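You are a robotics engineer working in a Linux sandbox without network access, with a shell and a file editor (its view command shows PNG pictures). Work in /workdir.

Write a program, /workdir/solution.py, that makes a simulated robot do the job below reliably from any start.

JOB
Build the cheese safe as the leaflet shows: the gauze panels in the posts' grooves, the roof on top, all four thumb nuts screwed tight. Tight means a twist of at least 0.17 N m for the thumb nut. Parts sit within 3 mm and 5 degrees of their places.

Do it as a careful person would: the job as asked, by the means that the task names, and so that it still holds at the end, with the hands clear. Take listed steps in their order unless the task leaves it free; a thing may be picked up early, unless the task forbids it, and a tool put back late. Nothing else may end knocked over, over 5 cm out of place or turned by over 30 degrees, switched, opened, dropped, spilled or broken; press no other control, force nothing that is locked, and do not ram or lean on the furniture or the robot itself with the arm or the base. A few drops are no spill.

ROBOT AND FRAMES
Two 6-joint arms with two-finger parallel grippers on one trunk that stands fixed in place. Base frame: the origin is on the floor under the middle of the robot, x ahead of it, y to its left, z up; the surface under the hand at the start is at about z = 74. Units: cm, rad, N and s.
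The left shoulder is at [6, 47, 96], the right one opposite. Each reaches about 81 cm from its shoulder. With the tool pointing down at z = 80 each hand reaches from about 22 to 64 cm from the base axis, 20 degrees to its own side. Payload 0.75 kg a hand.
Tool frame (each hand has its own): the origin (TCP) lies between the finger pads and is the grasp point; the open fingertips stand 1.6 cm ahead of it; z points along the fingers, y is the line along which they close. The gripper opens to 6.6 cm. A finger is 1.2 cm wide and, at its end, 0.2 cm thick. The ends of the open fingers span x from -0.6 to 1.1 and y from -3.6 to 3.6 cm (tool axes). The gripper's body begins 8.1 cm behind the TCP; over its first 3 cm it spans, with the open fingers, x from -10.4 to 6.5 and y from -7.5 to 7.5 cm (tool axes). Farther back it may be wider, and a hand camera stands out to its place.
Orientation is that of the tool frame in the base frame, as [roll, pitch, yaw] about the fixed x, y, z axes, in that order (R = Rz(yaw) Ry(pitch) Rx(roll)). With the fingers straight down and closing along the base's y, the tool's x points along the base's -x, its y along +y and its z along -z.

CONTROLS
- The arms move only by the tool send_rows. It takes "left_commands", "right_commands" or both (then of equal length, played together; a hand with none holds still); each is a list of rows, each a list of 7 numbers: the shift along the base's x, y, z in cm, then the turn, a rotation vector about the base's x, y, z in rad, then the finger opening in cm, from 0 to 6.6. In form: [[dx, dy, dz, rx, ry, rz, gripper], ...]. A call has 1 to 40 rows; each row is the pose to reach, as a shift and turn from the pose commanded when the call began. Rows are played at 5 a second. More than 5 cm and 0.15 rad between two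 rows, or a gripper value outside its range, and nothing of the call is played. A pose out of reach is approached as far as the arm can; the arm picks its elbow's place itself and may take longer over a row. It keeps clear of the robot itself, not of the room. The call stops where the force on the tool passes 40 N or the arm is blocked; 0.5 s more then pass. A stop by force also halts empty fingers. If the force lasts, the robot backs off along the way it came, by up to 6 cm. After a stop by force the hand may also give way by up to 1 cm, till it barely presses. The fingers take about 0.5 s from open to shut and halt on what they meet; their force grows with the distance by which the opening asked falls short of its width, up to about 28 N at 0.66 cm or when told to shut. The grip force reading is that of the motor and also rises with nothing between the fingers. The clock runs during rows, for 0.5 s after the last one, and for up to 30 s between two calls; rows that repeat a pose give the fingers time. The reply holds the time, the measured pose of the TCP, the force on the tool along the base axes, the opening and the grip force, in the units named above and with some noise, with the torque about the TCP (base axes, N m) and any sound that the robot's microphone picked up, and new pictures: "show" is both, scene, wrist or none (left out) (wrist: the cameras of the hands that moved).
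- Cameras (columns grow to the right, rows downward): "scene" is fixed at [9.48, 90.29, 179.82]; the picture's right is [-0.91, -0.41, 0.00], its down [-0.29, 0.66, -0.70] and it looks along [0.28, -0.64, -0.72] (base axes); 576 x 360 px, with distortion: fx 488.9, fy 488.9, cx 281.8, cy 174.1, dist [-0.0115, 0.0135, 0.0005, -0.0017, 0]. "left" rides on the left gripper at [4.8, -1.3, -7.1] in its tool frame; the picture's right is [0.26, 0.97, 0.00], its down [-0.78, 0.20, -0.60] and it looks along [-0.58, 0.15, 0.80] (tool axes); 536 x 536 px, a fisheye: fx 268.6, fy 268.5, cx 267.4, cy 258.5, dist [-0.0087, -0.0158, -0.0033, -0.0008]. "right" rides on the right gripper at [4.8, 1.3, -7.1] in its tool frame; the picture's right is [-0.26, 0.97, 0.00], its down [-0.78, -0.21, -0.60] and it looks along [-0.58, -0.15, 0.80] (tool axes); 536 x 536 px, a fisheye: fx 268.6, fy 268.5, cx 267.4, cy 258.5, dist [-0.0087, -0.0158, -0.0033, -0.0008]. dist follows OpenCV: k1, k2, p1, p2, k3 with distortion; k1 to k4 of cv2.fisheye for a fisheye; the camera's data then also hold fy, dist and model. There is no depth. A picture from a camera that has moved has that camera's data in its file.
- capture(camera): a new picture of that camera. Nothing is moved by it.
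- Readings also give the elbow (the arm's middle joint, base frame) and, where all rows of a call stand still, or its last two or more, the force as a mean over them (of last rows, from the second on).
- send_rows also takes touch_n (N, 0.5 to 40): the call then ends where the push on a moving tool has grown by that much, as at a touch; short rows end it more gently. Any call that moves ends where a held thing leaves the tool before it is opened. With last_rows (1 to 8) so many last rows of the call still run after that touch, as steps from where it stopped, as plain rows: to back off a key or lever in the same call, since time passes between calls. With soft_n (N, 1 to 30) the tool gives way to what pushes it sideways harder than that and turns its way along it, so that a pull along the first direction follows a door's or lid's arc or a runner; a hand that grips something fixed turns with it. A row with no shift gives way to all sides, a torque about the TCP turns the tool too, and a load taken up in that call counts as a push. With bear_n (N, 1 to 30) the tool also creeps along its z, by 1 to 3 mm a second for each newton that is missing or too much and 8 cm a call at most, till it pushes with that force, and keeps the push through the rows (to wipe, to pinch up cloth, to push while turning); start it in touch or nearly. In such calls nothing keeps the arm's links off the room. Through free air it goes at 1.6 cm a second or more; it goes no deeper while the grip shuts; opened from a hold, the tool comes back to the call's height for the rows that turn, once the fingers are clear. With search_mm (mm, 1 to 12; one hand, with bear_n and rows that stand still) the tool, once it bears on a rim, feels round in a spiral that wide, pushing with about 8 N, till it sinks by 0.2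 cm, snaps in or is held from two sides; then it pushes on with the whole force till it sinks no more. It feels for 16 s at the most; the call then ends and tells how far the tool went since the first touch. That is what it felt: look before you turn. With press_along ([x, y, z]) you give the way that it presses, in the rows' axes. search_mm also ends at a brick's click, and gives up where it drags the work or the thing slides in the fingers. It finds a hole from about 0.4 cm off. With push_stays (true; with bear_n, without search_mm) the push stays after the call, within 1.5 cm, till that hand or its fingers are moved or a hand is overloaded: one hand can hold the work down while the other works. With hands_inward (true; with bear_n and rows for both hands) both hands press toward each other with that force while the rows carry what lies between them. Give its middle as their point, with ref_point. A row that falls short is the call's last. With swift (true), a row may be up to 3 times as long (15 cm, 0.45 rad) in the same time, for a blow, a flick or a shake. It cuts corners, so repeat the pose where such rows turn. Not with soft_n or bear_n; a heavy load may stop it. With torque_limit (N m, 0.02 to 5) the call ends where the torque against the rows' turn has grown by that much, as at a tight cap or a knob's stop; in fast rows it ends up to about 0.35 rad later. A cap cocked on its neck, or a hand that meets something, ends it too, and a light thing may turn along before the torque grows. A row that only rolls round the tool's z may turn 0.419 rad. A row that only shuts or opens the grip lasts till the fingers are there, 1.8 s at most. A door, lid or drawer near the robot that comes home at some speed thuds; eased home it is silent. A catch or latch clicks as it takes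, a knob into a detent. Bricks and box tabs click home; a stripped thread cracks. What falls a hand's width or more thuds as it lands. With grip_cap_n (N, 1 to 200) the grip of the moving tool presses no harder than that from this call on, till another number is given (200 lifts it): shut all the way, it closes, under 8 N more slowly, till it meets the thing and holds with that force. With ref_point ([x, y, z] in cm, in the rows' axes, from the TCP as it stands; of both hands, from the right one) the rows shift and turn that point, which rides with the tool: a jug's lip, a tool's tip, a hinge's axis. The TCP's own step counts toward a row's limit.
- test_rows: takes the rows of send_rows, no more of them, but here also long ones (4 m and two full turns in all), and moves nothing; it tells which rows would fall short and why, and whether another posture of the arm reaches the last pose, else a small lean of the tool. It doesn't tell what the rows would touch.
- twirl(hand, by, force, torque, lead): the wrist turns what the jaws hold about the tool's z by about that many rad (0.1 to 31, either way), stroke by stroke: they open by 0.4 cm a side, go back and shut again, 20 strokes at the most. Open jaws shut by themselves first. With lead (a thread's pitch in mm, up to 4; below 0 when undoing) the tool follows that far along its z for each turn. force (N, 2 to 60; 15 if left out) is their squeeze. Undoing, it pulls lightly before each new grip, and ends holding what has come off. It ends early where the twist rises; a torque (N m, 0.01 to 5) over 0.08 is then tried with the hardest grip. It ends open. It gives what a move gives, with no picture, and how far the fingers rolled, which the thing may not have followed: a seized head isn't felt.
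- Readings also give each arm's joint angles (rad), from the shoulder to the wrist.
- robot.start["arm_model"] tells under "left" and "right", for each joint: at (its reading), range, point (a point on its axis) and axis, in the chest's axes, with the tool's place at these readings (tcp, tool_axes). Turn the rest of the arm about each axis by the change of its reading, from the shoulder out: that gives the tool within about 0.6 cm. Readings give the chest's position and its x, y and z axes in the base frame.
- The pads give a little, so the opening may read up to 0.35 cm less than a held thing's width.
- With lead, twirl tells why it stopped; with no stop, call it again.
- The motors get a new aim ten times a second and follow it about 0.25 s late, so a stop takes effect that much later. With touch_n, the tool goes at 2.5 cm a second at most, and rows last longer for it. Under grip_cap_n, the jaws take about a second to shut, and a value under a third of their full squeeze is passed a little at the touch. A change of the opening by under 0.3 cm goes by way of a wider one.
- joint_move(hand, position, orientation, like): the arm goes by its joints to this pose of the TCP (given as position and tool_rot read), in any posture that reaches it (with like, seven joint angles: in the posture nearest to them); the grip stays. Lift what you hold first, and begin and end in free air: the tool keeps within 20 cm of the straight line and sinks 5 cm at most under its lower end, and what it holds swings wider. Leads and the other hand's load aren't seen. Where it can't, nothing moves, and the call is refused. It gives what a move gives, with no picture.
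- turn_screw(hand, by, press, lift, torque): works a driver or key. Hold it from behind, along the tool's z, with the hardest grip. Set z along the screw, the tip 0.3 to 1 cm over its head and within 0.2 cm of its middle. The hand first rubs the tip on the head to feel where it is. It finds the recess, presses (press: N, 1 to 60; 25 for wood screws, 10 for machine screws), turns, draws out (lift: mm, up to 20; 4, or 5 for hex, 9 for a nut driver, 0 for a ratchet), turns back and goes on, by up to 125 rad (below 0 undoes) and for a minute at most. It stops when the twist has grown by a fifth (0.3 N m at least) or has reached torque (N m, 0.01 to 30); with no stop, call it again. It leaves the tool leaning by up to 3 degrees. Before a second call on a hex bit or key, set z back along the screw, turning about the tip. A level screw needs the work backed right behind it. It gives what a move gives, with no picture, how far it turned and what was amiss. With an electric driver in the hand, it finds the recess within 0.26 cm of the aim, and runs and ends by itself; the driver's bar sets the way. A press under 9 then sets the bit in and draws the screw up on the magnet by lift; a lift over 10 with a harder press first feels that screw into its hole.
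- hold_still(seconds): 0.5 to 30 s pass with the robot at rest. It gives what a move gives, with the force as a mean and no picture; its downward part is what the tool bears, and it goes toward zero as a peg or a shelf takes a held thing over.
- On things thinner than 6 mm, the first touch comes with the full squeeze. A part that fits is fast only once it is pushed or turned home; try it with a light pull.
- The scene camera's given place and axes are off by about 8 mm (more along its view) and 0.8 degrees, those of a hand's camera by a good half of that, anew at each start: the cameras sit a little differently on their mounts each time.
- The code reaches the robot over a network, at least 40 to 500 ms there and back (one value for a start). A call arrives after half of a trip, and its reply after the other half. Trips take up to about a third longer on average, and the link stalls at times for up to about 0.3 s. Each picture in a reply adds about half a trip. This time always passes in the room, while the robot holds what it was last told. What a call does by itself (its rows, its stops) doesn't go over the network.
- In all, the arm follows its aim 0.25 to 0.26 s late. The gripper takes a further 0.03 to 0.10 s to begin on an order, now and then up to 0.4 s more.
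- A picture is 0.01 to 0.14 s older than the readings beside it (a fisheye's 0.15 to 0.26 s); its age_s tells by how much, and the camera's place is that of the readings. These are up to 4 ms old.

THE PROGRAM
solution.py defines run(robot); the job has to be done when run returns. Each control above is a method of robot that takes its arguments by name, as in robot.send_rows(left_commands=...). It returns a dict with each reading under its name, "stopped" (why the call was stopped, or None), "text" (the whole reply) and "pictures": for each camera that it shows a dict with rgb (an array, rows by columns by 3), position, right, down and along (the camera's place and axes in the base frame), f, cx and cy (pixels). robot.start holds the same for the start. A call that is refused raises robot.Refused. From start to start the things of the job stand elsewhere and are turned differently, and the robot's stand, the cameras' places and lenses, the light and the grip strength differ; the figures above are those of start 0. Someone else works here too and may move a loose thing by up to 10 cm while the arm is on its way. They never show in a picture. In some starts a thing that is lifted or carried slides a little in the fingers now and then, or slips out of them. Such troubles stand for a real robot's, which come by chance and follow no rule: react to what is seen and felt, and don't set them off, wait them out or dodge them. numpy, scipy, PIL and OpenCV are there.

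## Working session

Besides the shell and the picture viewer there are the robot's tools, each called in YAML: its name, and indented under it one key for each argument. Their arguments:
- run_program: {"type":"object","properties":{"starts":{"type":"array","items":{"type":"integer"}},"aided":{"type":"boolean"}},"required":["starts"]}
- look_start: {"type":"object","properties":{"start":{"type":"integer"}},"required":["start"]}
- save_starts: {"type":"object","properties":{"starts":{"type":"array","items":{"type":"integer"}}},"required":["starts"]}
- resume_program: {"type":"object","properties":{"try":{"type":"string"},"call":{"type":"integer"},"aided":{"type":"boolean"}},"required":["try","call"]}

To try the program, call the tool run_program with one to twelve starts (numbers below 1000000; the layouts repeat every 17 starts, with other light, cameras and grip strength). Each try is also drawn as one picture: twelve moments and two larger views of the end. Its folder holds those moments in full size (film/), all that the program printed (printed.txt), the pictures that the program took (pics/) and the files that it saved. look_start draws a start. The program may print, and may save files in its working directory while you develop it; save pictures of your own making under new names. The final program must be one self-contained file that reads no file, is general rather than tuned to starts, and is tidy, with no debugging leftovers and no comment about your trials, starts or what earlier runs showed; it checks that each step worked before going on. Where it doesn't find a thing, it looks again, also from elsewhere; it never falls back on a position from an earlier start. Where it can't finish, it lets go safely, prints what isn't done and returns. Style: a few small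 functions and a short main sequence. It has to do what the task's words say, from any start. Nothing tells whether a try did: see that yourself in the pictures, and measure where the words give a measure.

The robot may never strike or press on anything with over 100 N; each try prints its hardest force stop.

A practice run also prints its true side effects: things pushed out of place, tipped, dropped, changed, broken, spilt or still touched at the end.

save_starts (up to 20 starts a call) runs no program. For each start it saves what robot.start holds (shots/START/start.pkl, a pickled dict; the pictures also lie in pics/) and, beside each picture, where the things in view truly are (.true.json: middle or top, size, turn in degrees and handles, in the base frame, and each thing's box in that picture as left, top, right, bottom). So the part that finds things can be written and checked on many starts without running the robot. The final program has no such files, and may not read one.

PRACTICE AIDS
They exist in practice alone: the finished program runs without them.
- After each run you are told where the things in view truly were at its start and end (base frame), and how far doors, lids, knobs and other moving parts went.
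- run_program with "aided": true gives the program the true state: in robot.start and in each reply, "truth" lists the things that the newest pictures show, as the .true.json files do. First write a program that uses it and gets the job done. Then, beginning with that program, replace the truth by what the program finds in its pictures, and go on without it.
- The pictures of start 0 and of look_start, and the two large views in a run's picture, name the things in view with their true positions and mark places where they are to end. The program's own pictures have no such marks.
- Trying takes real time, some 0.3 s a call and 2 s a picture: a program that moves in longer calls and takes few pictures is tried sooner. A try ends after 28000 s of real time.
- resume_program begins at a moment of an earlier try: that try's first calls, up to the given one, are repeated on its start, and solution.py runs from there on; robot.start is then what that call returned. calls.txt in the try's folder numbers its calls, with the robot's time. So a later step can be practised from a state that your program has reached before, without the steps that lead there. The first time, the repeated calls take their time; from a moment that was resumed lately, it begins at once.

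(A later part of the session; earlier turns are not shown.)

```bash
cd /workdir; cat dev/vis.py dev/find.py
```

```text
# ---------------------------------------------------------------- what is known: frames with a joint uncertainty

class Belief:
    """All estimated frames and the covariance of their errors, six numbers each."""

    def __init__(self):
        self.frames, self.cov = [], np.zeros((0, 0))

    def add(self, frame):
        self.frames.append(frame)
        self.cov = np.pad(self.cov, (0, 6))
        return slice(len(self.cov) - 6, len(self.cov))

    def bodies(self):
        return [f for f in self.frames if isinstance(f, Body) and f.root.found]

    def save(self):
        return self.cov.copy(), [(f.state, f.parent, f.found) for f in self.frames]

    def restore(self, saved):
        self.cov = saved[0].copy()
        for f, values in zip(self.frames, saved[1]):
            f.state, f.parent, f.found = values


def sigmas(across, up, tilt, turn):
    return np.array([across, across, up, tilt, tilt, turn])


class Frame:
    """A pose in a parent frame, or in the room."""

    def __init__(self, belief, state, parent, sigma):
        self.belief, self.state, self.parent, self.cols = belief, state, parent, belief.add(self)
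        self.found = parent is not None
        self.doubt(sigma)

    def doubt(self, sigma, keep=1.0):
        """Add uncertainty; with keep under 1 the error is also that much less tied to what is known."""
        cov = self.belief.cov
        cov[self.cols] *= keep
        cov[:, self.cols] *= keep
        cov[self.cols, self.cols] += np.diag(np.square(sigma) + 1e-10)

    def put(self, T, parent, sigma):
        """Start afresh at pose T in the room, riding on parent."""
        self.parent, self.state, self.found = parent, T if parent is None else inv(parent.T) @ T, True
        self.doubt(sigma, keep=0)

    @property
    def T(self):
        return self.state if self.parent is None else self.parent.T @ self.state

    def correct(self, state, error):
        self.state = state @ twist(error)

    def slopes(self):
        """How the frame shifts and turns about the room's origin with each number of the belief."""
        J = np.zeros((6, len(self.belief.cov))) if self.parent is None else self.parent.slopes()
        T = self.T
        J[:, self.cols] = np.block([[T[:3, :3], np.cross(T[:3, 3], T[:3, :3].T).T], [np.zeros((3, 3)), T[:3, :3]]])
        return J


class Joints(Frame):
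    """The end of an arm: the read angles q and, as state, the offsets by which they are wrong."""

    def __init__(self, belief, hand):
        super().__init__(belief, np.zeros(6), None, np.full(6, 0.05))
        self.hand, self.q = hand, np.zeros(6)

    @property
    def T(self):
        return fk(self.hand, self.q + self.state)

    def correct(self, state, error):
        self.state = state + error

    def slopes(self):
        J, back = np.zeros((6, len(self.belief.cov))), inv(self.T)
        J[:, self.cols] = np.transpose([untwist(fk(self.hand, self.q + self.state + d) @ back) for d in 1e-6 * np.eye(6)]) / 1e-6
        return J


class Body(Frame):
    """A frame with a shape of convex solids. score: the share of its count of edge points that fitted last."""

    def __init__(self, belief, name, solids, state=np.eye(4), parent=None, sigma=np.zeros(6)):
        super().__init__(belief, state, parent, sigma)
        self.name, self.score, self.count = name, 0.0, 0
        self.points, self.planes, self.edges = (np.concatenate([s[i] for s in solids]) for i in range(3))
        self.first = np.cumsum([0] + [len(s[1]) for s in solids[:-1]])
        self.part = np.repeat(np.arange(len(solids)), [len(s[1]) for s in solids])
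        self.paint = np.array([s[3] for s in solids])

    @property
    def root(self):
        return self.parent.root if isinstance(self.parent, Body) else self

    def family(self):
        """The body and all that rides on it."""
        return [self] + [b for f in self.belief.frames if f.parent is self for b in f.family()]

    def gap(self, points):
        """About how far each point is from the body; below zero inside it."""
        P = apply(inv(self.T), points)
        return np.maximum.reduceat(P @ self.planes[:, :3].T + self.planes[:, 3], self.first, -1).min(-1)

    def hit(self, origin, rays):
        """Which rays come near the body; the distance, paint and surface normal where they meet it."""
        T = self.T
        o, d = apply(inv(T), origin), rays @ T[:3, :3] + 1e-12
        a, b = (self.points.min(0) - o) / d, (self.points.max(0) - o) / d
        near = np.flatnonzero(np.minimum(a, b).max(1).clip(0) <= np.maximum(a, b).min(1))
        facing = d[near] @ self.planes[:, :3].T
        t = -(self.planes[:, :3] @ o + self.planes[:, 3]) / facing
        front = np.where(facing < 0, t, -np.inf)
        enter = np.maximum.reduceat(front, self.first, 1)
        leave = np.minimum.reduceat(np.where(facing > 0, t, np.inf), self.first, 1)
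        enter = np.where((enter <= leave) & (enter > 0), enter, np.inf)
        k = enter.argmin(1)
        face = np.where(self.part == k[:, None], front, -np.inf).argmax(1)
        return near, enter.min(1), self.paint[k], self.planes[face, :3] @ T[:3, :3].T

    def outline(self, eye, step):
        """Points on the body's edges, about step rad apart as seen from eye, and the edges' directions."""
        a, b = apply(self.T, self.edges).transpose(1, 0, 2)
        length = np.linalg.norm(b - a, axis=1)
        n = (length / (step * np.linalg.norm((a + b) / 2 - eye, axis=1).clip(7))).astype(int).clip(1)
        k = np.repeat(np.arange(len(n)), n)
        share = (np.arange(len(k)) - (np.cumsum(n) - n)[k] + 0.7) / (n[k] + 0.4)
        return a[k] + share[:, None] * (b - a)[k], ((b - a) / length[:, None])[k]


# ---------------------------------------------------------------- fitting the shapes' edges to a picture

def features(rgb):
    """Brightness, warmth and greenness; the last two hardly change with shade."""
    r, g, b = np.moveaxis(np.asarray(rgb, np.float32), -1, 0)
    s = r + g + b + 30
    return np.stack([0.5 * np.log(s), 2 * (r - b) / s, 1.5 * (2 * g - r - b) / s], -1)


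def sample(image, uv):
    uv = uv.astype(np.float32)
    return cv2.remap(image, uv[..., 0], uv[..., 1], cv2.INTER_LINEAR, borderMode=cv2.BORDER_REPLICATE)


class View:
    """A fisheye picture and the frame of its camera."""

    def __init__(self, picture, camera):
        self.camera, self.rgb = camera, np.ascontiguousarray(picture['rgb'][..., :3]).astype(np.float32)
        self.features = features(cv2.GaussianBlur(self.rgb, (0, 0), 0.7))
        self.f, self.c = np.array([picture['f'], picture['fy']]), np.array([picture['cx'], picture['cy']])
        self.dist = np.asarray(picture['dist'], float)
        self.drawn = {}  # DEV
        v, u = np.indices(self.rgb.shape[:2])
        self.open = (np.hypot(u - self.c[0], v - self.c[1]) < 0.985 * self.f[0]) & (np.minimum(u, v) > 3) & (u < len(u) - 4) & (v < 470)

    def bend(self, angle):
        return np.polyval(np.r_[self.dist[::-1], 1], np.minimum(angle, 1.45) ** 2)

    def pixel(self, points):
        P = apply(inv(self.camera.T), points)
        r = np.hypot(P[..., 0], P[..., 1]) + 1e-9
        angle = np.arctan2(r, P[..., 2])
        return P[..., :2] * (angle * self.bend(angle) / r)[..., None] * self.f + self.c

    def ray(self, uv):
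        m = (np.asarray(uv, float) - self.c) / self.f
        angle = r = np.hypot(m[..., 0], m[..., 1]) + 1e-9
        for _ in range(5):
            angle = r / self.bend(angle)
        return np.concatenate([m * (np.sin(angle) / r)[..., None], np.cos(angle)[..., None]], -1) @ self.camera.T[:3, :3].T

    def sees(self, uv):
        i = np.clip(np.round(uv).astype(int), 0, len(self.open) - 1)
        return self.open[i[..., 1], i[..., 0]]

    def cast(self, bodies, uv):
        return cast(bodies, self.camera.T[:3, 3], self.ray(uv))


def cast(bodies, eye, rays):
    """Distance, paint and normal of what the rays meet; just under the table where they meet no body."""
    far = (TABLE_Z - eye[2]) / np.minimum(rays[:, 2], -0.02) + 5.0
    paint, normal = np.zeros(len(rays), int), np.tile([0, 0, 1.0], (len(rays), 1))
    for body in bodies:
        i, d, p, n = body.hit(eye, rays)
        m = d < far[i]
        far[i[m]], paint[i[m]], normal[i[m]] = d[m], p[m], n[m]
    return far, paint, normal


def visible_edges(view, used):
    """Edge points that should show: place, pixel, normal, owner, the change of colour across, and whether it is clean."""
    eye, bodies = view.camera.T[:3, 3], view.camera.belief.bodies()
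    parts = [b.outline(eye, 4 / view.f[0]) for b in used]
    P, along = (np.concatenate([p[i] for p in parts]) for i in (0, 1))
    owner = np.repeat(np.arange(len(used)), [len(p[0]) for p in parts])
    uv = view.pixel(P)
    t = view.pixel(P + 0.01 * along) - uv
    size = np.linalg.norm(t, axis=1)
    m = view.sees(uv) & (size > 0.003)
    P, uv, owner, n = P[m], uv[m], owner[m], np.c_[-t[m, 1], t[m, 0]] / size[m, None]
    (d0, p0, n0), (d1, p1, n1) = (view.cast(bodies, uv + s * 0.02 * n) for s in (-1, 1))
    shaped = (np.abs(d0 - d1) > 0.15) | ((n0 * n1).sum(1) < 0.6)
    m = ((p0 != p1) | shaped & (p0 != PAINT['finger'])) & (np.abs(np.minimum(d0, d1) - np.linalg.norm(P - eye, axis=1)) < 0.06)
    P, uv, owner, n, p0, p1, n0, n1 = (a[m] for a in (P, uv, owner, n, p0, p1, n0, n1))
    (_, q0, m0), (_, q1, m1) = (view.cast(bodies, uv + s * 1.8 * n) for s in (-1, 1))
    clean = (q0 == p0) & (q1 == p1) & ((m0 * n0).sum(1) > 0.6) & ((m1 * n1).sum(1) > 0.6)
    a, b = (features(RGB[p] * (0.66 + 0.34 * k[:, 2:].clip(0, 1))) for p, k in ((q0, m0), (q1, m1)))
    return P, uv, n, owner, b - a, clean


def edge_strength(view, uv, n, change, reach):
    """For each point, how well an edge of the expected kind fits at each offset along its normal."""
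    offsets = np.arange(-reach - 1, reach + 1.1, 0.5)
    at, t = uv[:, None] + offsets[:, None] * n[:, None], np.c_[n[:, 1], -n[:, 0]][:, None]
    f = (sample(view.features, at + t) + sample(view.features, at - t)) / 2
    step, size = f[:, 4:] - f[:, :-4], np.linalg.norm(change, axis=1)[:, None]
    signed, total = (step * (change / (size + 1e-6))[:, None]).sum(2).clip(0), np.linalg.norm(step, axis=2) + 1e-6
    g = np.where(size > 0.22, signed ** 2 / total, total)
    g = np.where(g >= maximum_filter1d(g, 5, axis=1), g, 0) * view.sees(at[:, 2:-2])
    return offsets[2:-2], g * g / (g * g + (0.03 + 0.13 * size) ** 2)


def exact_edge(view, uv, n, offset):
    """The sub-pixel offset of the colour step that lies near the given one."""
    t = np.c_[n[:, 1], -n[:, 0]][:, None]
    for _ in range(2):
        at = uv[:, None] + (offset[:, None] + np.linspace(-2, 2, 9))[..., None] * n[:, None]
        c = sample(view.rgb, at + t) + sample(view.rgb, at) + sample(view.rgb, at - t)
        d = c[:, -1:] - c[:, :1]
        level = ((c - c[:, :1]) * d).sum(2) / ((d * d).sum(2) + 1e-3)
        offset = offset + np.clip(2.25 - 0.5 * level.sum(1), -0.7, 0.7)
    return offset


def rough_match(J, offsets, strength, worth, moved, reach):
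    """Random search for the correction that puts most points on edges."""
    rng = np.random.default_rng(0)
    power, ways = np.linalg.eigh(J.T @ J / len(J))
    power, ways = power[-10:].clip(0), ways[:, -10:]
    spread, x = (power > 0.05) / np.sqrt(1 + 2 * power / reach ** 2), np.zeros(10)
    for width in (reach / 4, reach / 7, reach / 12):
        soft = np.minimum(cv2.GaussianBlur(strength.astype(np.float32), (0, 1), 2 * width, sigmaY=0.01) * 5 * width, 1)
        tries = np.r_[[x], x + rng.normal(size=(700, 10)) * spread * rng.uniform(0.2, 1.2, (700, 1))]
        i = np.clip(np.round((tries @ (J @ ways).T - offsets[0]) * 2).astype(int), 0, len(offsets) - 1)
        x = tries[(soft[np.arange(len(J)), i] @ worth - ((tries + moved @ ways) ** 2).sum(1)).argmax()]
        spread = spread / 2
    return ways @ x


def fit(view, used, widest=40):
    """Correct the belief till the edges of the used bodies lie on those in the picture; give the share that does."""
    belief = view.camera.belief
    root = np.linalg.cholesky(belief.cov + 1e-12 * np.eye(len(belief.cov)))
    states, moved = [f.state for f in belief.frames], np.zeros(len(root))
    for body in used:
        body.score = body.count = 0
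    reach = None
    while reach != 3:
        P, uv, n, owner, change, clean = visible_edges(view, used)
        if len(P) < 10:
            return 0.0
        slope = np.stack([((view.pixel(P + 1e-3 * e) - uv) * n).sum(1) / 1e-3 for e in np.eye(3)], 1)
        lever, own = np.c_[slope, np.cross(P, slope)], view.camera.slopes()
        J = np.concatenate([lever[owner == i] @ ((b.slopes() - own) @ root) for i, b in enumerate(used)])
        reach = max(3, round(reach / 2.2)) if reach else int(np.clip(3 + 3.5 * np.sqrt((J * J).sum(1).mean()), 8, widest))
        offsets, strength = edge_strength(view, uv, n, change, reach)
        contrast = np.linalg.norm(change, axis=1)
        x = rough_match(J, offsets, strength, np.clip(contrast / 0.35, 0.2, 1), moved, reach) if reach > 5 else np.zeros(len(root))
        for width in (2.5, 1.5, 1.0) if reach > 3 else (1.2, 0.8):
            k = (strength * np.exp(-0.5 * ((offsets - (J @ x)[:, None]) / (1.5 * width)) ** 2)).argmax(1)
            found, sure = offsets[k] if reach > 4 else exact_edge(view, uv, n, offsets[k]), strength[np.arange(len(k)), k]
            for _ in range(3):
                miss = found - J @ x
                weight = sure * np.where(clean, 1, 0.15) / (1 + (miss / (0.7 * width)) ** 2) ** 2
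                H = J.T * weight @ J + np.eye(len(root))
                x = np.linalg.solve(H, J.T * weight @ found - moved)
        moved = moved + x
        for frame, state in zip(belief.frames, states):
            frame.correct(state, root[frame.cols] @ moved)
    belief.cov = root @ np.linalg.solve(H, root.T)
    good, told = (sure > 0.3) & (np.abs(miss) < 1.0), contrast > 0.15
    for i, body in enumerate(used):
        body.count = (told & (owner == i)).sum()
        body.score = good[told & (owner == i)].sum() / max(body.count, 1)
    view.drawn[used[0]] = (uv + (J @ x)[:, None] * n, good, np.sqrt(moved @ moved))  # DEV
    return good[told].sum() / max(told.sum(), 10)
# ---------------------------------------------------------------- finding things in a picture

CELL, PATCH = 0.5, 36
LOOSE = sigmas(4, 0.02, 0.001, 0.2)
GRID = np.stack(np.meshgrid(np.arange(0, 100, CELL), np.arange(-85, 85, CELL), indexing='ij'), -1)


def could_be(paint, f):
    """Which features fit a paint."""
    _, warm, green = np.moveaxis(f, -1, 0)
    wood = (warm > 0.08) & (green < 0.15)
    return dict(table=(warm < -0.08) & (green < 0.1), slate=(warm < 0.05) & (green < 0.1), wood=wood, post=wood,
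                pale=(warm > -0.08) | (green > 0.1), green=green > 0.12, handle=(warm > 0.05) & (green < -0.01))[paint]


def from_above(view, z, hiding):
    """The picture's features on the level z, cell by cell, and where that level shows past the hiding bodies."""
    P = np.dstack([GRID, np.full(GRID.shape[:2], z)])
    uv, eye = view.pixel(P), view.camera.T[:3, 3]
    steep = np.linalg.norm(P - eye, axis=2) < 1.9 * (eye[2] - TABLE_Z) + 5
    return sample(view.features, uv), view.sees(uv) & steep & (sample(hiding, (uv - 2) / 4) == 0)


def covered(view, bodies):
    """A coarse mask of what the bodies hide in the picture."""
    uv = np.stack(np.meshgrid(*[np.arange(2.0, len(view.open), 4)] * 2), -1)
    mask = (view.cast(bodies, uv.reshape(-1, 2))[1] > 0).reshape(uv.shape[:2])
    return cv2.dilate(mask.astype(np.uint8), np.ones((3, 3)))


def template(body):
    """A body, its load and the table round it from straight above: for each paint some points and their height."""
    size, eye = body.points.max(0) + 3, body.T[:3, 3] + (0, 0, 1e4)
    points = np.random.default_rng(0).uniform(-1, 1, (2500, 3)) * size * (1, 1, 0)
    far, paint, _ = cast(body.family(), eye, (apply(body.T, points) - eye) / 1e4)
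    for name in ('table', 'slate', 'wood', 'post', 'pale', 'green', 'handle'):
        m = (paint == PAINT[name]) & ((name != 'table') | (np.abs(points) > size - 2).any(1))
        if m.sum() > 15:
            yield name, points[m][:80, :2], max(TABLE_Z, eye[2] - np.median(far[m]))


def best_match(view, body, within):
    """The pose on the table, at most that far from the body's, where its paints fit the picture best."""
    hiding, layers = covered(view, [b for b in body.belief.bodies() if b.root is not body]), []
    for paint, points, z in template(body):
        f, seen = from_above(view, z, hiding)
        fits = could_be(paint, f).astype(np.uint8)
        layers.append((np.pad(np.where(seen, 2 * cv2.dilate(fits, np.ones((3, 3))) + fits, 1), PATCH), points))
    best, near = (0.0, body.T), np.linalg.norm(GRID - body.T[:2, 3], axis=2) < within
    for yaw in np.radians(np.arange(0, 360, 6)):
        score = near.astype(np.float32)
        for value, points in layers:
            cells = np.round(points @ rot_z(yaw)[:2, :2].T / CELL).astype(int) + PATCH
            score *= sum(value[i:i + near.shape[0], j:j + near.shape[1]] for i, j in cells) / np.float32(3 * len(cells))
        k = np.unravel_index(score.argmax(), score.shape)
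        if score[k] > best[0]:
            best = score[k], pose(np.r_[GRID[k], body.T[2, 3]], rot_z(yaw))
    return best


def nut_spots(view, z):
    """Places on the level z, likeliest first, where a small round patch stands out from an even ground."""
    hiding = [b for b in view.camera.belief.bodies() if z == TABLE_Z or b.name in ('finger', 'nut')]
    f, seen = from_above(view, z + 0.8, covered(view, hiding))
    ground = cv2.medianBlur(np.clip(100 * (f - (3, 0, 0)) + 128, 0, 255).astype(np.uint8), 13) / 100 + (1.72, -1.28, -1.28)
    odd = np.minimum(np.linalg.norm(f - ground, axis=2) / 0.2, 1)
    r = np.hypot(*np.mgrid[-6:7, -6:7]) * CELL
    inside, ring = (lambda a, m=m: cv2.filter2D(a.astype(np.float32), -1, m / m.sum()) for m in (r < 1.2, (r > 2.1) & (r < 3.1)))
    score = (inside(odd * seen) - 1.5 * ring(odd * seen) / (ring(seen) + 0.01)) * (ring(seen) > 0.4)
    score *= could_be('table' if z == TABLE_Z else 'wood', ground)
    peaks = np.argwhere((score > 0.5) & (score == cv2.dilate(score, np.ones((7, 7)))))
    return [(score[i, j], pose(np.r_[GRID[i, j], z])) for i, j in sorted(peaks, key=lambda k: -score[k[0], k[1]])]


def lock(view, bodies, enough=0.3, widest=40):
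    """Fit the bodies; undo the fit unless enough of their edges agree."""
    belief = view.camera.belief
    saved = belief.save()
    if fit(view, bodies, widest) < enough:
        belief.restore(saved)
        return False
    return True


def nudge(view, body, T):
    """Take it that the body shows at T: the camera was off if it can have been by so much, else the body is new there."""
    belief, p = body.belief, body.T[:3, 3]
    J = body.slopes() - view.camera.slopes()
    J = np.r_[(J[:3] + np.cross(J[3:].T, p).T)[:2], J[5:]]
    miss = np.r_[(T[:3, 3] - p)[:2], heading(T @ inv(body.T))]
    pull = np.linalg.solve(J @ belief.cov @ J.T + np.diag([0.5, 0.5, 0.1]) ** 2, miss)
    if body.found and miss @ pull < 12:
        body.doubt(sigmas(0.3, 0, 0, 0.03))
        for frame in belief.frames:
            frame.correct(frame.state, belief.cov[frame.cols] @ J.T @ pull)
    else:
        body.put(T, None, LOOSE)


def search(view, body, within):
    """Find a thing that stands on the table by its paints, then fit it either way round."""
    belief = body.belief
    likeness, T = best_match(view, body, within)
    if likeness < 0.5:
        return False
    T = T if np.cos(heading(T @ inv(body.T))) > 0 else T @ pose(R=rot_z(PI))
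    saved, results = belief.save(), []
    for turn, handicap in ((0, 0), (PI, 0.05)):
        nudge(view, body, T @ pose(R=rot_z(turn)))
        results.append((fit(view, body.family(), 16) - handicap, belief.save()))
        belief.restore(saved)
    score, state = max(results, key=lambda r: r[0])
    note('search', body, likeness, [r[0] for r in results])  # DEV
    if score > 0.45:
        belief.restore(state)
    return score > 0.45


def find_nut(view, nut, z, within):
    """Find a nut that lies on the level z, at most that far from where it was."""
    belief, before = nut.belief, nut.T[:3, 3]
    saved, nut.found = belief.save(), False
    for likeness, T in nut_spots(view, z)[:6]:
        if np.linalg.norm((T[:3, 3] - before)[:2]) < within:
            nut.put(T, None, LOOSE * (1, 1, 1, 1, 1, 0))
            if lock(view, [nut], 1.25 - likeness, 8):
                return True
    belief.restore(saved)
    return False
```

```bash
cd /workdir; cat dev/bench.py dev/devhead.py dev/util.py
```

```text
# ---------------------------------------------------------------- the bench and what stands on it

SEATED, NUDGED, ASTRAY = sigmas(0.08, 0.05, 0.01, 0.015), sigmas(0.1, 0.003, 0, 0.01), sigmas(0.6, 0.02, 0.001, 0.06)
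LOOKOUTS = (((38, 14, 105), -20, 0), ((52, 20, 104), 10, 15), ((38, 42, 104), -100, -5),
            ((56, 42, 103), -20, 15), ((30, 22, 104), -70, -5), ((42, 2, 103), -45, 25))


def grips(height, yaws, leans, back=0.0, up=0.0):
    return [pose((0, 0, height), down(np.radians(yaw), np.radians(lean))) @ pose((-back, 0, -up)) for yaw in yaws for lean in leans]


# For each kind of part: its grips, its width between the fingers, and in how many turns it looks the same.
HANDLING = dict(post=(grips(8.6, (0, 90, 180, 270), (0, 12, 24, 36), back=0.3), 2.3, 1),
                panel=(grips(9.1, [0], (0, 10, 20)), 0.5, 2),
                roof=(grips(2.9, [0], (0, 10, 20, 30, 40)), 1.8, 2),
                nut=(grips(0.85, [0], (0, 15, 30, 40), back=0.3, up=1.1), 2.25, 12))


class Seat:
    """A pose for a part, on a parent body or in the room, and how deep the part goes in there."""

    def __init__(self, parent, state, depth=0.0):
        self.parent, self.state, self.depth = parent, state, depth

    @property
    def T(self):
        return self.parent.T @ self.state if self.parent else self.state


class Part(Body):
    """A body that is handled, and the seat that it is in."""

    def __init__(self, belief, name, solids, seat=Seat(None, pose((0, 0, TABLE_Z)))):
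        super().__init__(belief, name, solids, seat.state, seat.parent, SEATED)
        self.seat, (self.grips, self.width, self.turns) = seat, HANDLING[name]
        self.opening = self.width + 1.7


class Bench:
    """The arms, the things on the table, and a map of where the table shows bare."""

    def __init__(self, robot):
        self.belief = belief = Belief()
        self.arms = [Arm(robot, belief, hand) for hand in SIDE]
        self.base = Body(belief, 'base', BASE, pose((0, 0, TABLE_Z + 2)))
        post_holder = Body(belief, 'post holder', POST_HOLDER, pose((0, 0, TABLE_Z + 2), rot_z(-PI / 2)))
        panel_holder = Body(belief, 'panel holder', PANEL_HOLDER, pose((0, 0, TABLE_Z + 2.2), rot_z(-PI / 2)))
        self.posts = [Part(belief, 'post', POST, Seat(post_holder, pose((x, 0, 0)), 1.3)) for x in POST_SLOTS]
        self.panels = [Part(belief, 'panel', panel_shape(n), Seat(panel_holder, pose((0, y, -1.7)), 1.7)) for y, n in PANEL_SLOTS]
        self.roof, self.nuts = Part(belief, 'roof', ROOF), [Part(belief, 'nut', NUT) for _ in range(4)]
        self.large, self.bare = [self.base, panel_holder, self.roof, post_holder], np.zeros(GRID.shape[:2])
        self.sockets = [Seat(self.base, pose(np.r_[CORNERS[k], 0], rot_z(k * PI / 2)), 1.3) for k in range(4)]
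        self.grooves = [Seat(self.base, pose(np.r_[CORNERS[k] + CORNERS[k - 3], 0] / 2, rot_z(k * PI / 2)), POST_HEIGHT) for k in range(4)]
        self.crown = Seat(self.base, pose((0, 0, POST_HEIGHT)), STUD_HEIGHT)
        self.studs = [Seat(self.base, pose(np.r_[corner, POST_HEIGHT + STUD_HEIGHT])) for corner in CORNERS]

    def vacant(self, seats):
        """The seats that hold no part yet, the farthest from the left shoulder first."""
        taken = [b.seat for b in self.belief.frames if isinstance(b, Part)]
        return sorted((s for s in seats if s not in taken), key=lambda s: -np.linalg.norm(s.T[:3, 3] - shoulder('left')))

    def things(self, *but):
        return [b for b in self.belief.bodies() if b.name != 'finger' and b not in but]

    def top(self):
        """The level above all that stands on the table."""
        return max([TABLE_Z + 13.5] + [apply(b.T, b.points)[:, 2].max() for b in self.things() if b.root.parent is None])

    def look(self, arm, wanted=None):
        """Fit what is near to a new picture, and search it for the wanted thing if that is not in its place."""
        view = arm.view()
        note('before', self, arm)  # DEV
        arm.joints.doubt(np.full(6, 3e-4))
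        if arm.gap > 0.3:
            lock(view, arm.fingers)
        roots = [b for b in self.things() if b.root is b and np.linalg.norm((b.T - arm.tool.T)[:2, 3]) < 3 * b.points.max() + 8]
        wanted = wanted and wanted.root
        shown = []
        for body in sorted(roots, key=lambda b: (b.name == 'nut', b is not wanted)):
            body.doubt(NUDGED / 10)
            if lock(view, body.family()) or (body is wanted or body.parent) and self.recover(view, body):
                shown.append(body)
        note('view', view, arm, roots, shown)  # DEV
        return view, shown

    def recover(self, view, body):
        """Find a thing again that has been moved, or has slid in the fingers."""
        saved = self.belief.save()
        body.doubt(sigmas(0.5, 0.5, 0.1, 0.1) if body.parent else ASTRAY)
        if lock(view, body.family(), 0.45):
            return True
        self.belief.restore(saved)
        if body.name == 'nut' and not body.parent:
            return find_nut(view, body, TABLE_Z, 14)
        return not body.parent and search(view, body, 14)

    def missing(self):
        return [b for b in self.large + self.nuts if not b.found]

    def survey(self, least=3):
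        """Look round with both hands, from more places as long as something is missing."""
        for lookouts in (LOOKOUTS[:least], LOOKOUTS[least:]):
            for arm in self.arms:
                for (x, y, z), yaw, lean in lookouts:
                    if self.missing() or lookouts[0] is LOOKOUTS[0]:
                        side = -SIDE[arm.hand]
                        self.travel(arm, pose((x, side * y, z), down(np.radians(side * yaw), np.radians(lean))), look=True)
                        self.scan(arm)

    def scan(self, arm):
        view, shown = self.look(arm)
        for body in self.large:
            if not body.found:
                search(view, body, 200)
            elif body not in shown and not body.parent and not lock(view, body.family(), 0.45):
                search(view, body, 14)
        for nut in self.nuts:
            if not nut.found and not find_nut(view, nut, TABLE_Z, 200):
                break
        f, seen = from_above(view, TABLE_Z, covered(view, self.belief.bodies()))
        self.bare += seen * np.where(could_be('table', f), 1, -1)
        note('view', view, arm, self.large + self.nuts, [b for b in self.large + self.nuts if b.found])  # DEV

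    def travel(self, arm, T, **options):
        """Take the hand to T over the top of everything, with the other hand out of the way."""
        for other in self.arms:
            if other is not arm:
                self.park(other)
        hang = -(apply(arm.held.T, arm.held.points) - arm.tool.T[:3, 3])[:, 2].min() if arm.held else 0
        if not arm.move(*arm.way(T, self.top() + max(hang, 2) + 2.5), **options):
            raise Failure('the %s arm was stopped on its way: %s' % (arm.hand, arm.stopped))

    def park(self, arm):
        rest = pose((27, -45 * SIDE[arm.hand], 101), down(0))
        if np.linalg.norm((arm.tool.T - rest)[:3, 3]) > 5:
            arm.move(*arm.way(rest, self.top() + 5))




import pickle, time, os
LOG = []
RESUME = None
np.set_printoptions(precision=2, suppress=True, linewidth=200)
D = np.radians
def fmt(a):
    if isinstance(a, (float, np.floating)): return '%.2f' % a
    if isinstance(a, np.ndarray) and a.shape == (6,): return '[%.2f %.2f %.2f|%.0f %.0f %.0f]' % (*a[:3], *(1e3 * a[3:]))
    return str(a)
def say(*a):
    with open('trace.txt', 'a') as f: print('c%d t%.0f' % (Spy.calls, Spy.clock), *map(fmt, a), file=f)
def note(kind, *a):
    if kind == 'move':
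        arm, T, way, lead, usual = a
        LOG.append(dict(kind=kind, h=arm.hand, q=arm.joints.q, goal=arm.angles(T), way=way, lead=lead, usual=usual, force=arm.reply[arm.hand + '_contact_force']))
    if kind == 'view':
        view, arm, used, shown = a
        im = cv2.resize(view.rgb.astype(np.uint8), None, fx=1.5, fy=1.5, interpolation=cv2.INTER_CUBIC)
        for uv, good, _ in view.drawn.values():
            for p, g in zip(uv, good): cv2.circle(im, np.int32(((p + .5) * 1.5 - .5) * 16), 12, (0, 255, 0) if g else (255, 0, 0), -1, cv2.LINE_AA, 4)
        cv2.imwrite('v%03d.jpg' % Spy.calls, im[..., ::-1], [1, 88])
        say('  view', arm.hand[0], 'fing %.2f' % np.mean([f.score for f in arm.fingers]), ' '.join(
            ('' if r in shown else 'LOST') + '(' + ' '.join('%s:%.2f/%d' % (b.name, b.score, b.count) for b in r.family() if b.count) + ')' for r in used))
    if kind == 'say': say(*a)
    if kind == 'search': say('  search', a[0].name, a[1], np.round(a[2], 2))
    if kind == 'state': pickle.dump(dump_state(a[0]), open('state%03d.pkl' % Spy.calls, 'wb')); say('STATE', Spy.calls)
    if kind == 'before':
        LOG.append(dict(kind=kind, call=Spy.calls, state=dump_state(a[0]), h=a[1].hand))
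    if kind == 'resume' and RESUME:
        load_state(a[0], pickle.load(open(RESUME, 'rb'))); return True
class Spy:
    calls = 0; clock = 0
    def __init__(s, robot): s.robot = robot; s.start = robot.start; s.Refused = robot.Refused; s.t0 = time.time()
    def __getattr__(s, name):
        def call(**kw):
            t = time.time(); r = getattr(s.robot, name)(**kw); Spy.calls += 1; Spy.clock = r['clock']
            LOG.append(dict(kind='call', name=name, kw=kw, reply=r, real=time.time() - t))
            if r.get('stopped'): say('  STOP', r['stopped'])
            if r.get('sound'): say('  SOUND', r['sound'])
            return r
        return call
def run(robot):
    robot = Spy(robot)
    try: main(robot)
    finally:
        print('calls', Spy.calls, 'clock', round(Spy.clock), 'real', round(time.time() - robot.t0), 'in calls', round(sum(l.get('real', 0) for l in LOG)))
        pickle.dump(LOG, open('log.pkl', 'wb'))
def tpose(t, dz=0): return pose(np.array(t['centre']) + [0, 0, dz], rot_z(D(t['yaw'])))
def extra(r):
    skip = ('clock', 'left_', 'right_', 'chest', 'left joints', 'right joints', 'truth')
    return ' | '.join(l for l in r['text'].split('\n') if not l.startswith(skip))[:600]
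def all_seats(b): return b.sockets + b.grooves + [b.crown] + b.studs
def dump_state(b):
    B = b.belief; ix = {id(f): i for i, f in enumerate(B.frames)}
    seat = lambda s: all_seats(b).index(s) if s in all_seats(b) else (ix.get(id(s.parent)), s.state, s.depth)
    return dict(cov=B.cov.copy(), frames=[(f.state, ix.get(id(f.parent)), f.found, seat(f.seat) if hasattr(f, 'seat') else None) for f in B.frames],
                arms=[(a.aim, a.opening, a.joints.q, ix.get(id(a.held)), a.gap) for a in b.arms], bare=b.bare.astype(np.int8))
def load_state(b, S, read=True):
    B = b.belief; B.cov = S['cov'].copy(); fr = lambda p: None if p is None else B.frames[p]; b.bare = S['bare'].astype(float)
    for f, (s, p, k, seat) in zip(B.frames, S['frames']):
        f.state, f.parent, f.found = s, fr(p), k
        if seat is not None: f.seat = all_seats(b)[seat] if isinstance(seat, int) else Seat(fr(seat[0]), *seat[1:])
    for a, (aim, o, q, held, gap) in zip(b.arms, S['arms']):
        a.aim, a.opening, a.joints.q, a.held, a.gap = aim, o, q, fr(held), gap
        if read: a.read(a.reply)
import os
os.environ['OMP_NUM_THREADS']=os.environ['OPENBLAS_NUM_THREADS']='1'
import json, pickle, glob, sys, time
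import numpy as np
np.set_printoptions(precision=3,suppress=True,linewidth=200)
for _f in ('kin','shapes','vis','find','arm','bench','job'):
    if os.path.exists(f'/workdir/dev/{_f}.py'): exec(compile(open(f'/workdir/dev/{_f}.py').read(),f'/workdir/dev/{_f}.py','exec'))
D=np.radians
def load(path):
    p = json.load(open(path.replace('.png', '.json'))); p['rgb'] = cv2.imread(path)[..., ::-1].copy()
    return p
def read_pose(pic):
    U, _, V = np.linalg.svd(np.c_[pic['right'], pic['down'], pic['along']])
    return pose(pic['position'], U @ V)
def draw(v,s=1.5,crop=None,mask=False):
    im=v.rgb.astype(np.uint8).copy()
    if mask:
        vv,u=np.indices((268,268))*2.; f=(v.cast(v.camera.belief.bodies(),np.c_[u.ravel(),vv.ravel()])[1]==PAINT['finger']).reshape(268,268)
        f=cv2.resize(f.astype(np.uint8),(536,536))|~v.open
        e=cv2.morphologyEx(f.astype(np.uint8),cv2.MORPH_GRADIENT,np.ones((2,2),np.uint8))>0; im[e]=(200,0,200)
    im=cv2.resize(im,None,fx=s,fy=s,interpolation=cv2.INTER_CUBIC)
    for uv,good,_ in v.drawn.values():
        for p,g in zip(uv,good): cv2.circle(im,np.int32(((p+.5)*s-.5)*16),12,(0,255,0) if g else (255,0,0),-1,cv2.LINE_AA,4)
    if crop: im=im[int(crop[1]*s):int(crop[3]*s),int(crop[0]*s):int(crop[2]*s)]
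    return im
def save(ims,cols=2,out='/workdir/pics/m.png'):
    h=max(i.shape[0] for i in ims); w=max(i.shape[1] for i in ims)
    cols=min(cols,len(ims)); W=np.zeros((h*((len(ims)+cols-1)//cols),w*cols,3),np.uint8)
    for k,i in enumerate(ims): W[h*(k//cols):h*(k//cols)+i.shape[0],w*(k%cols):w*(k%cols)+i.shape[1]]=i
    cv2.imwrite(out,W[...,::-1])
def truth(s): return json.load(open(f'/workdir/shots/{s%17}/pics/000_scene.true.json'))['things']
def tpose(t,dz=0): return pose(np.array(t['centre'])+[0,0,dz],rot_z(D(t['yaw'])))

class Replay:
    def __init__(s,start): s.start=start
    class Refused(Exception): pass
def logged(run): return [l for l in pickle.load(open(glob.glob(f'/workdir/runs/{run}')[0]+'/log.pkl','rb')) if l['kind']=='call']
def note(*a): pass
```

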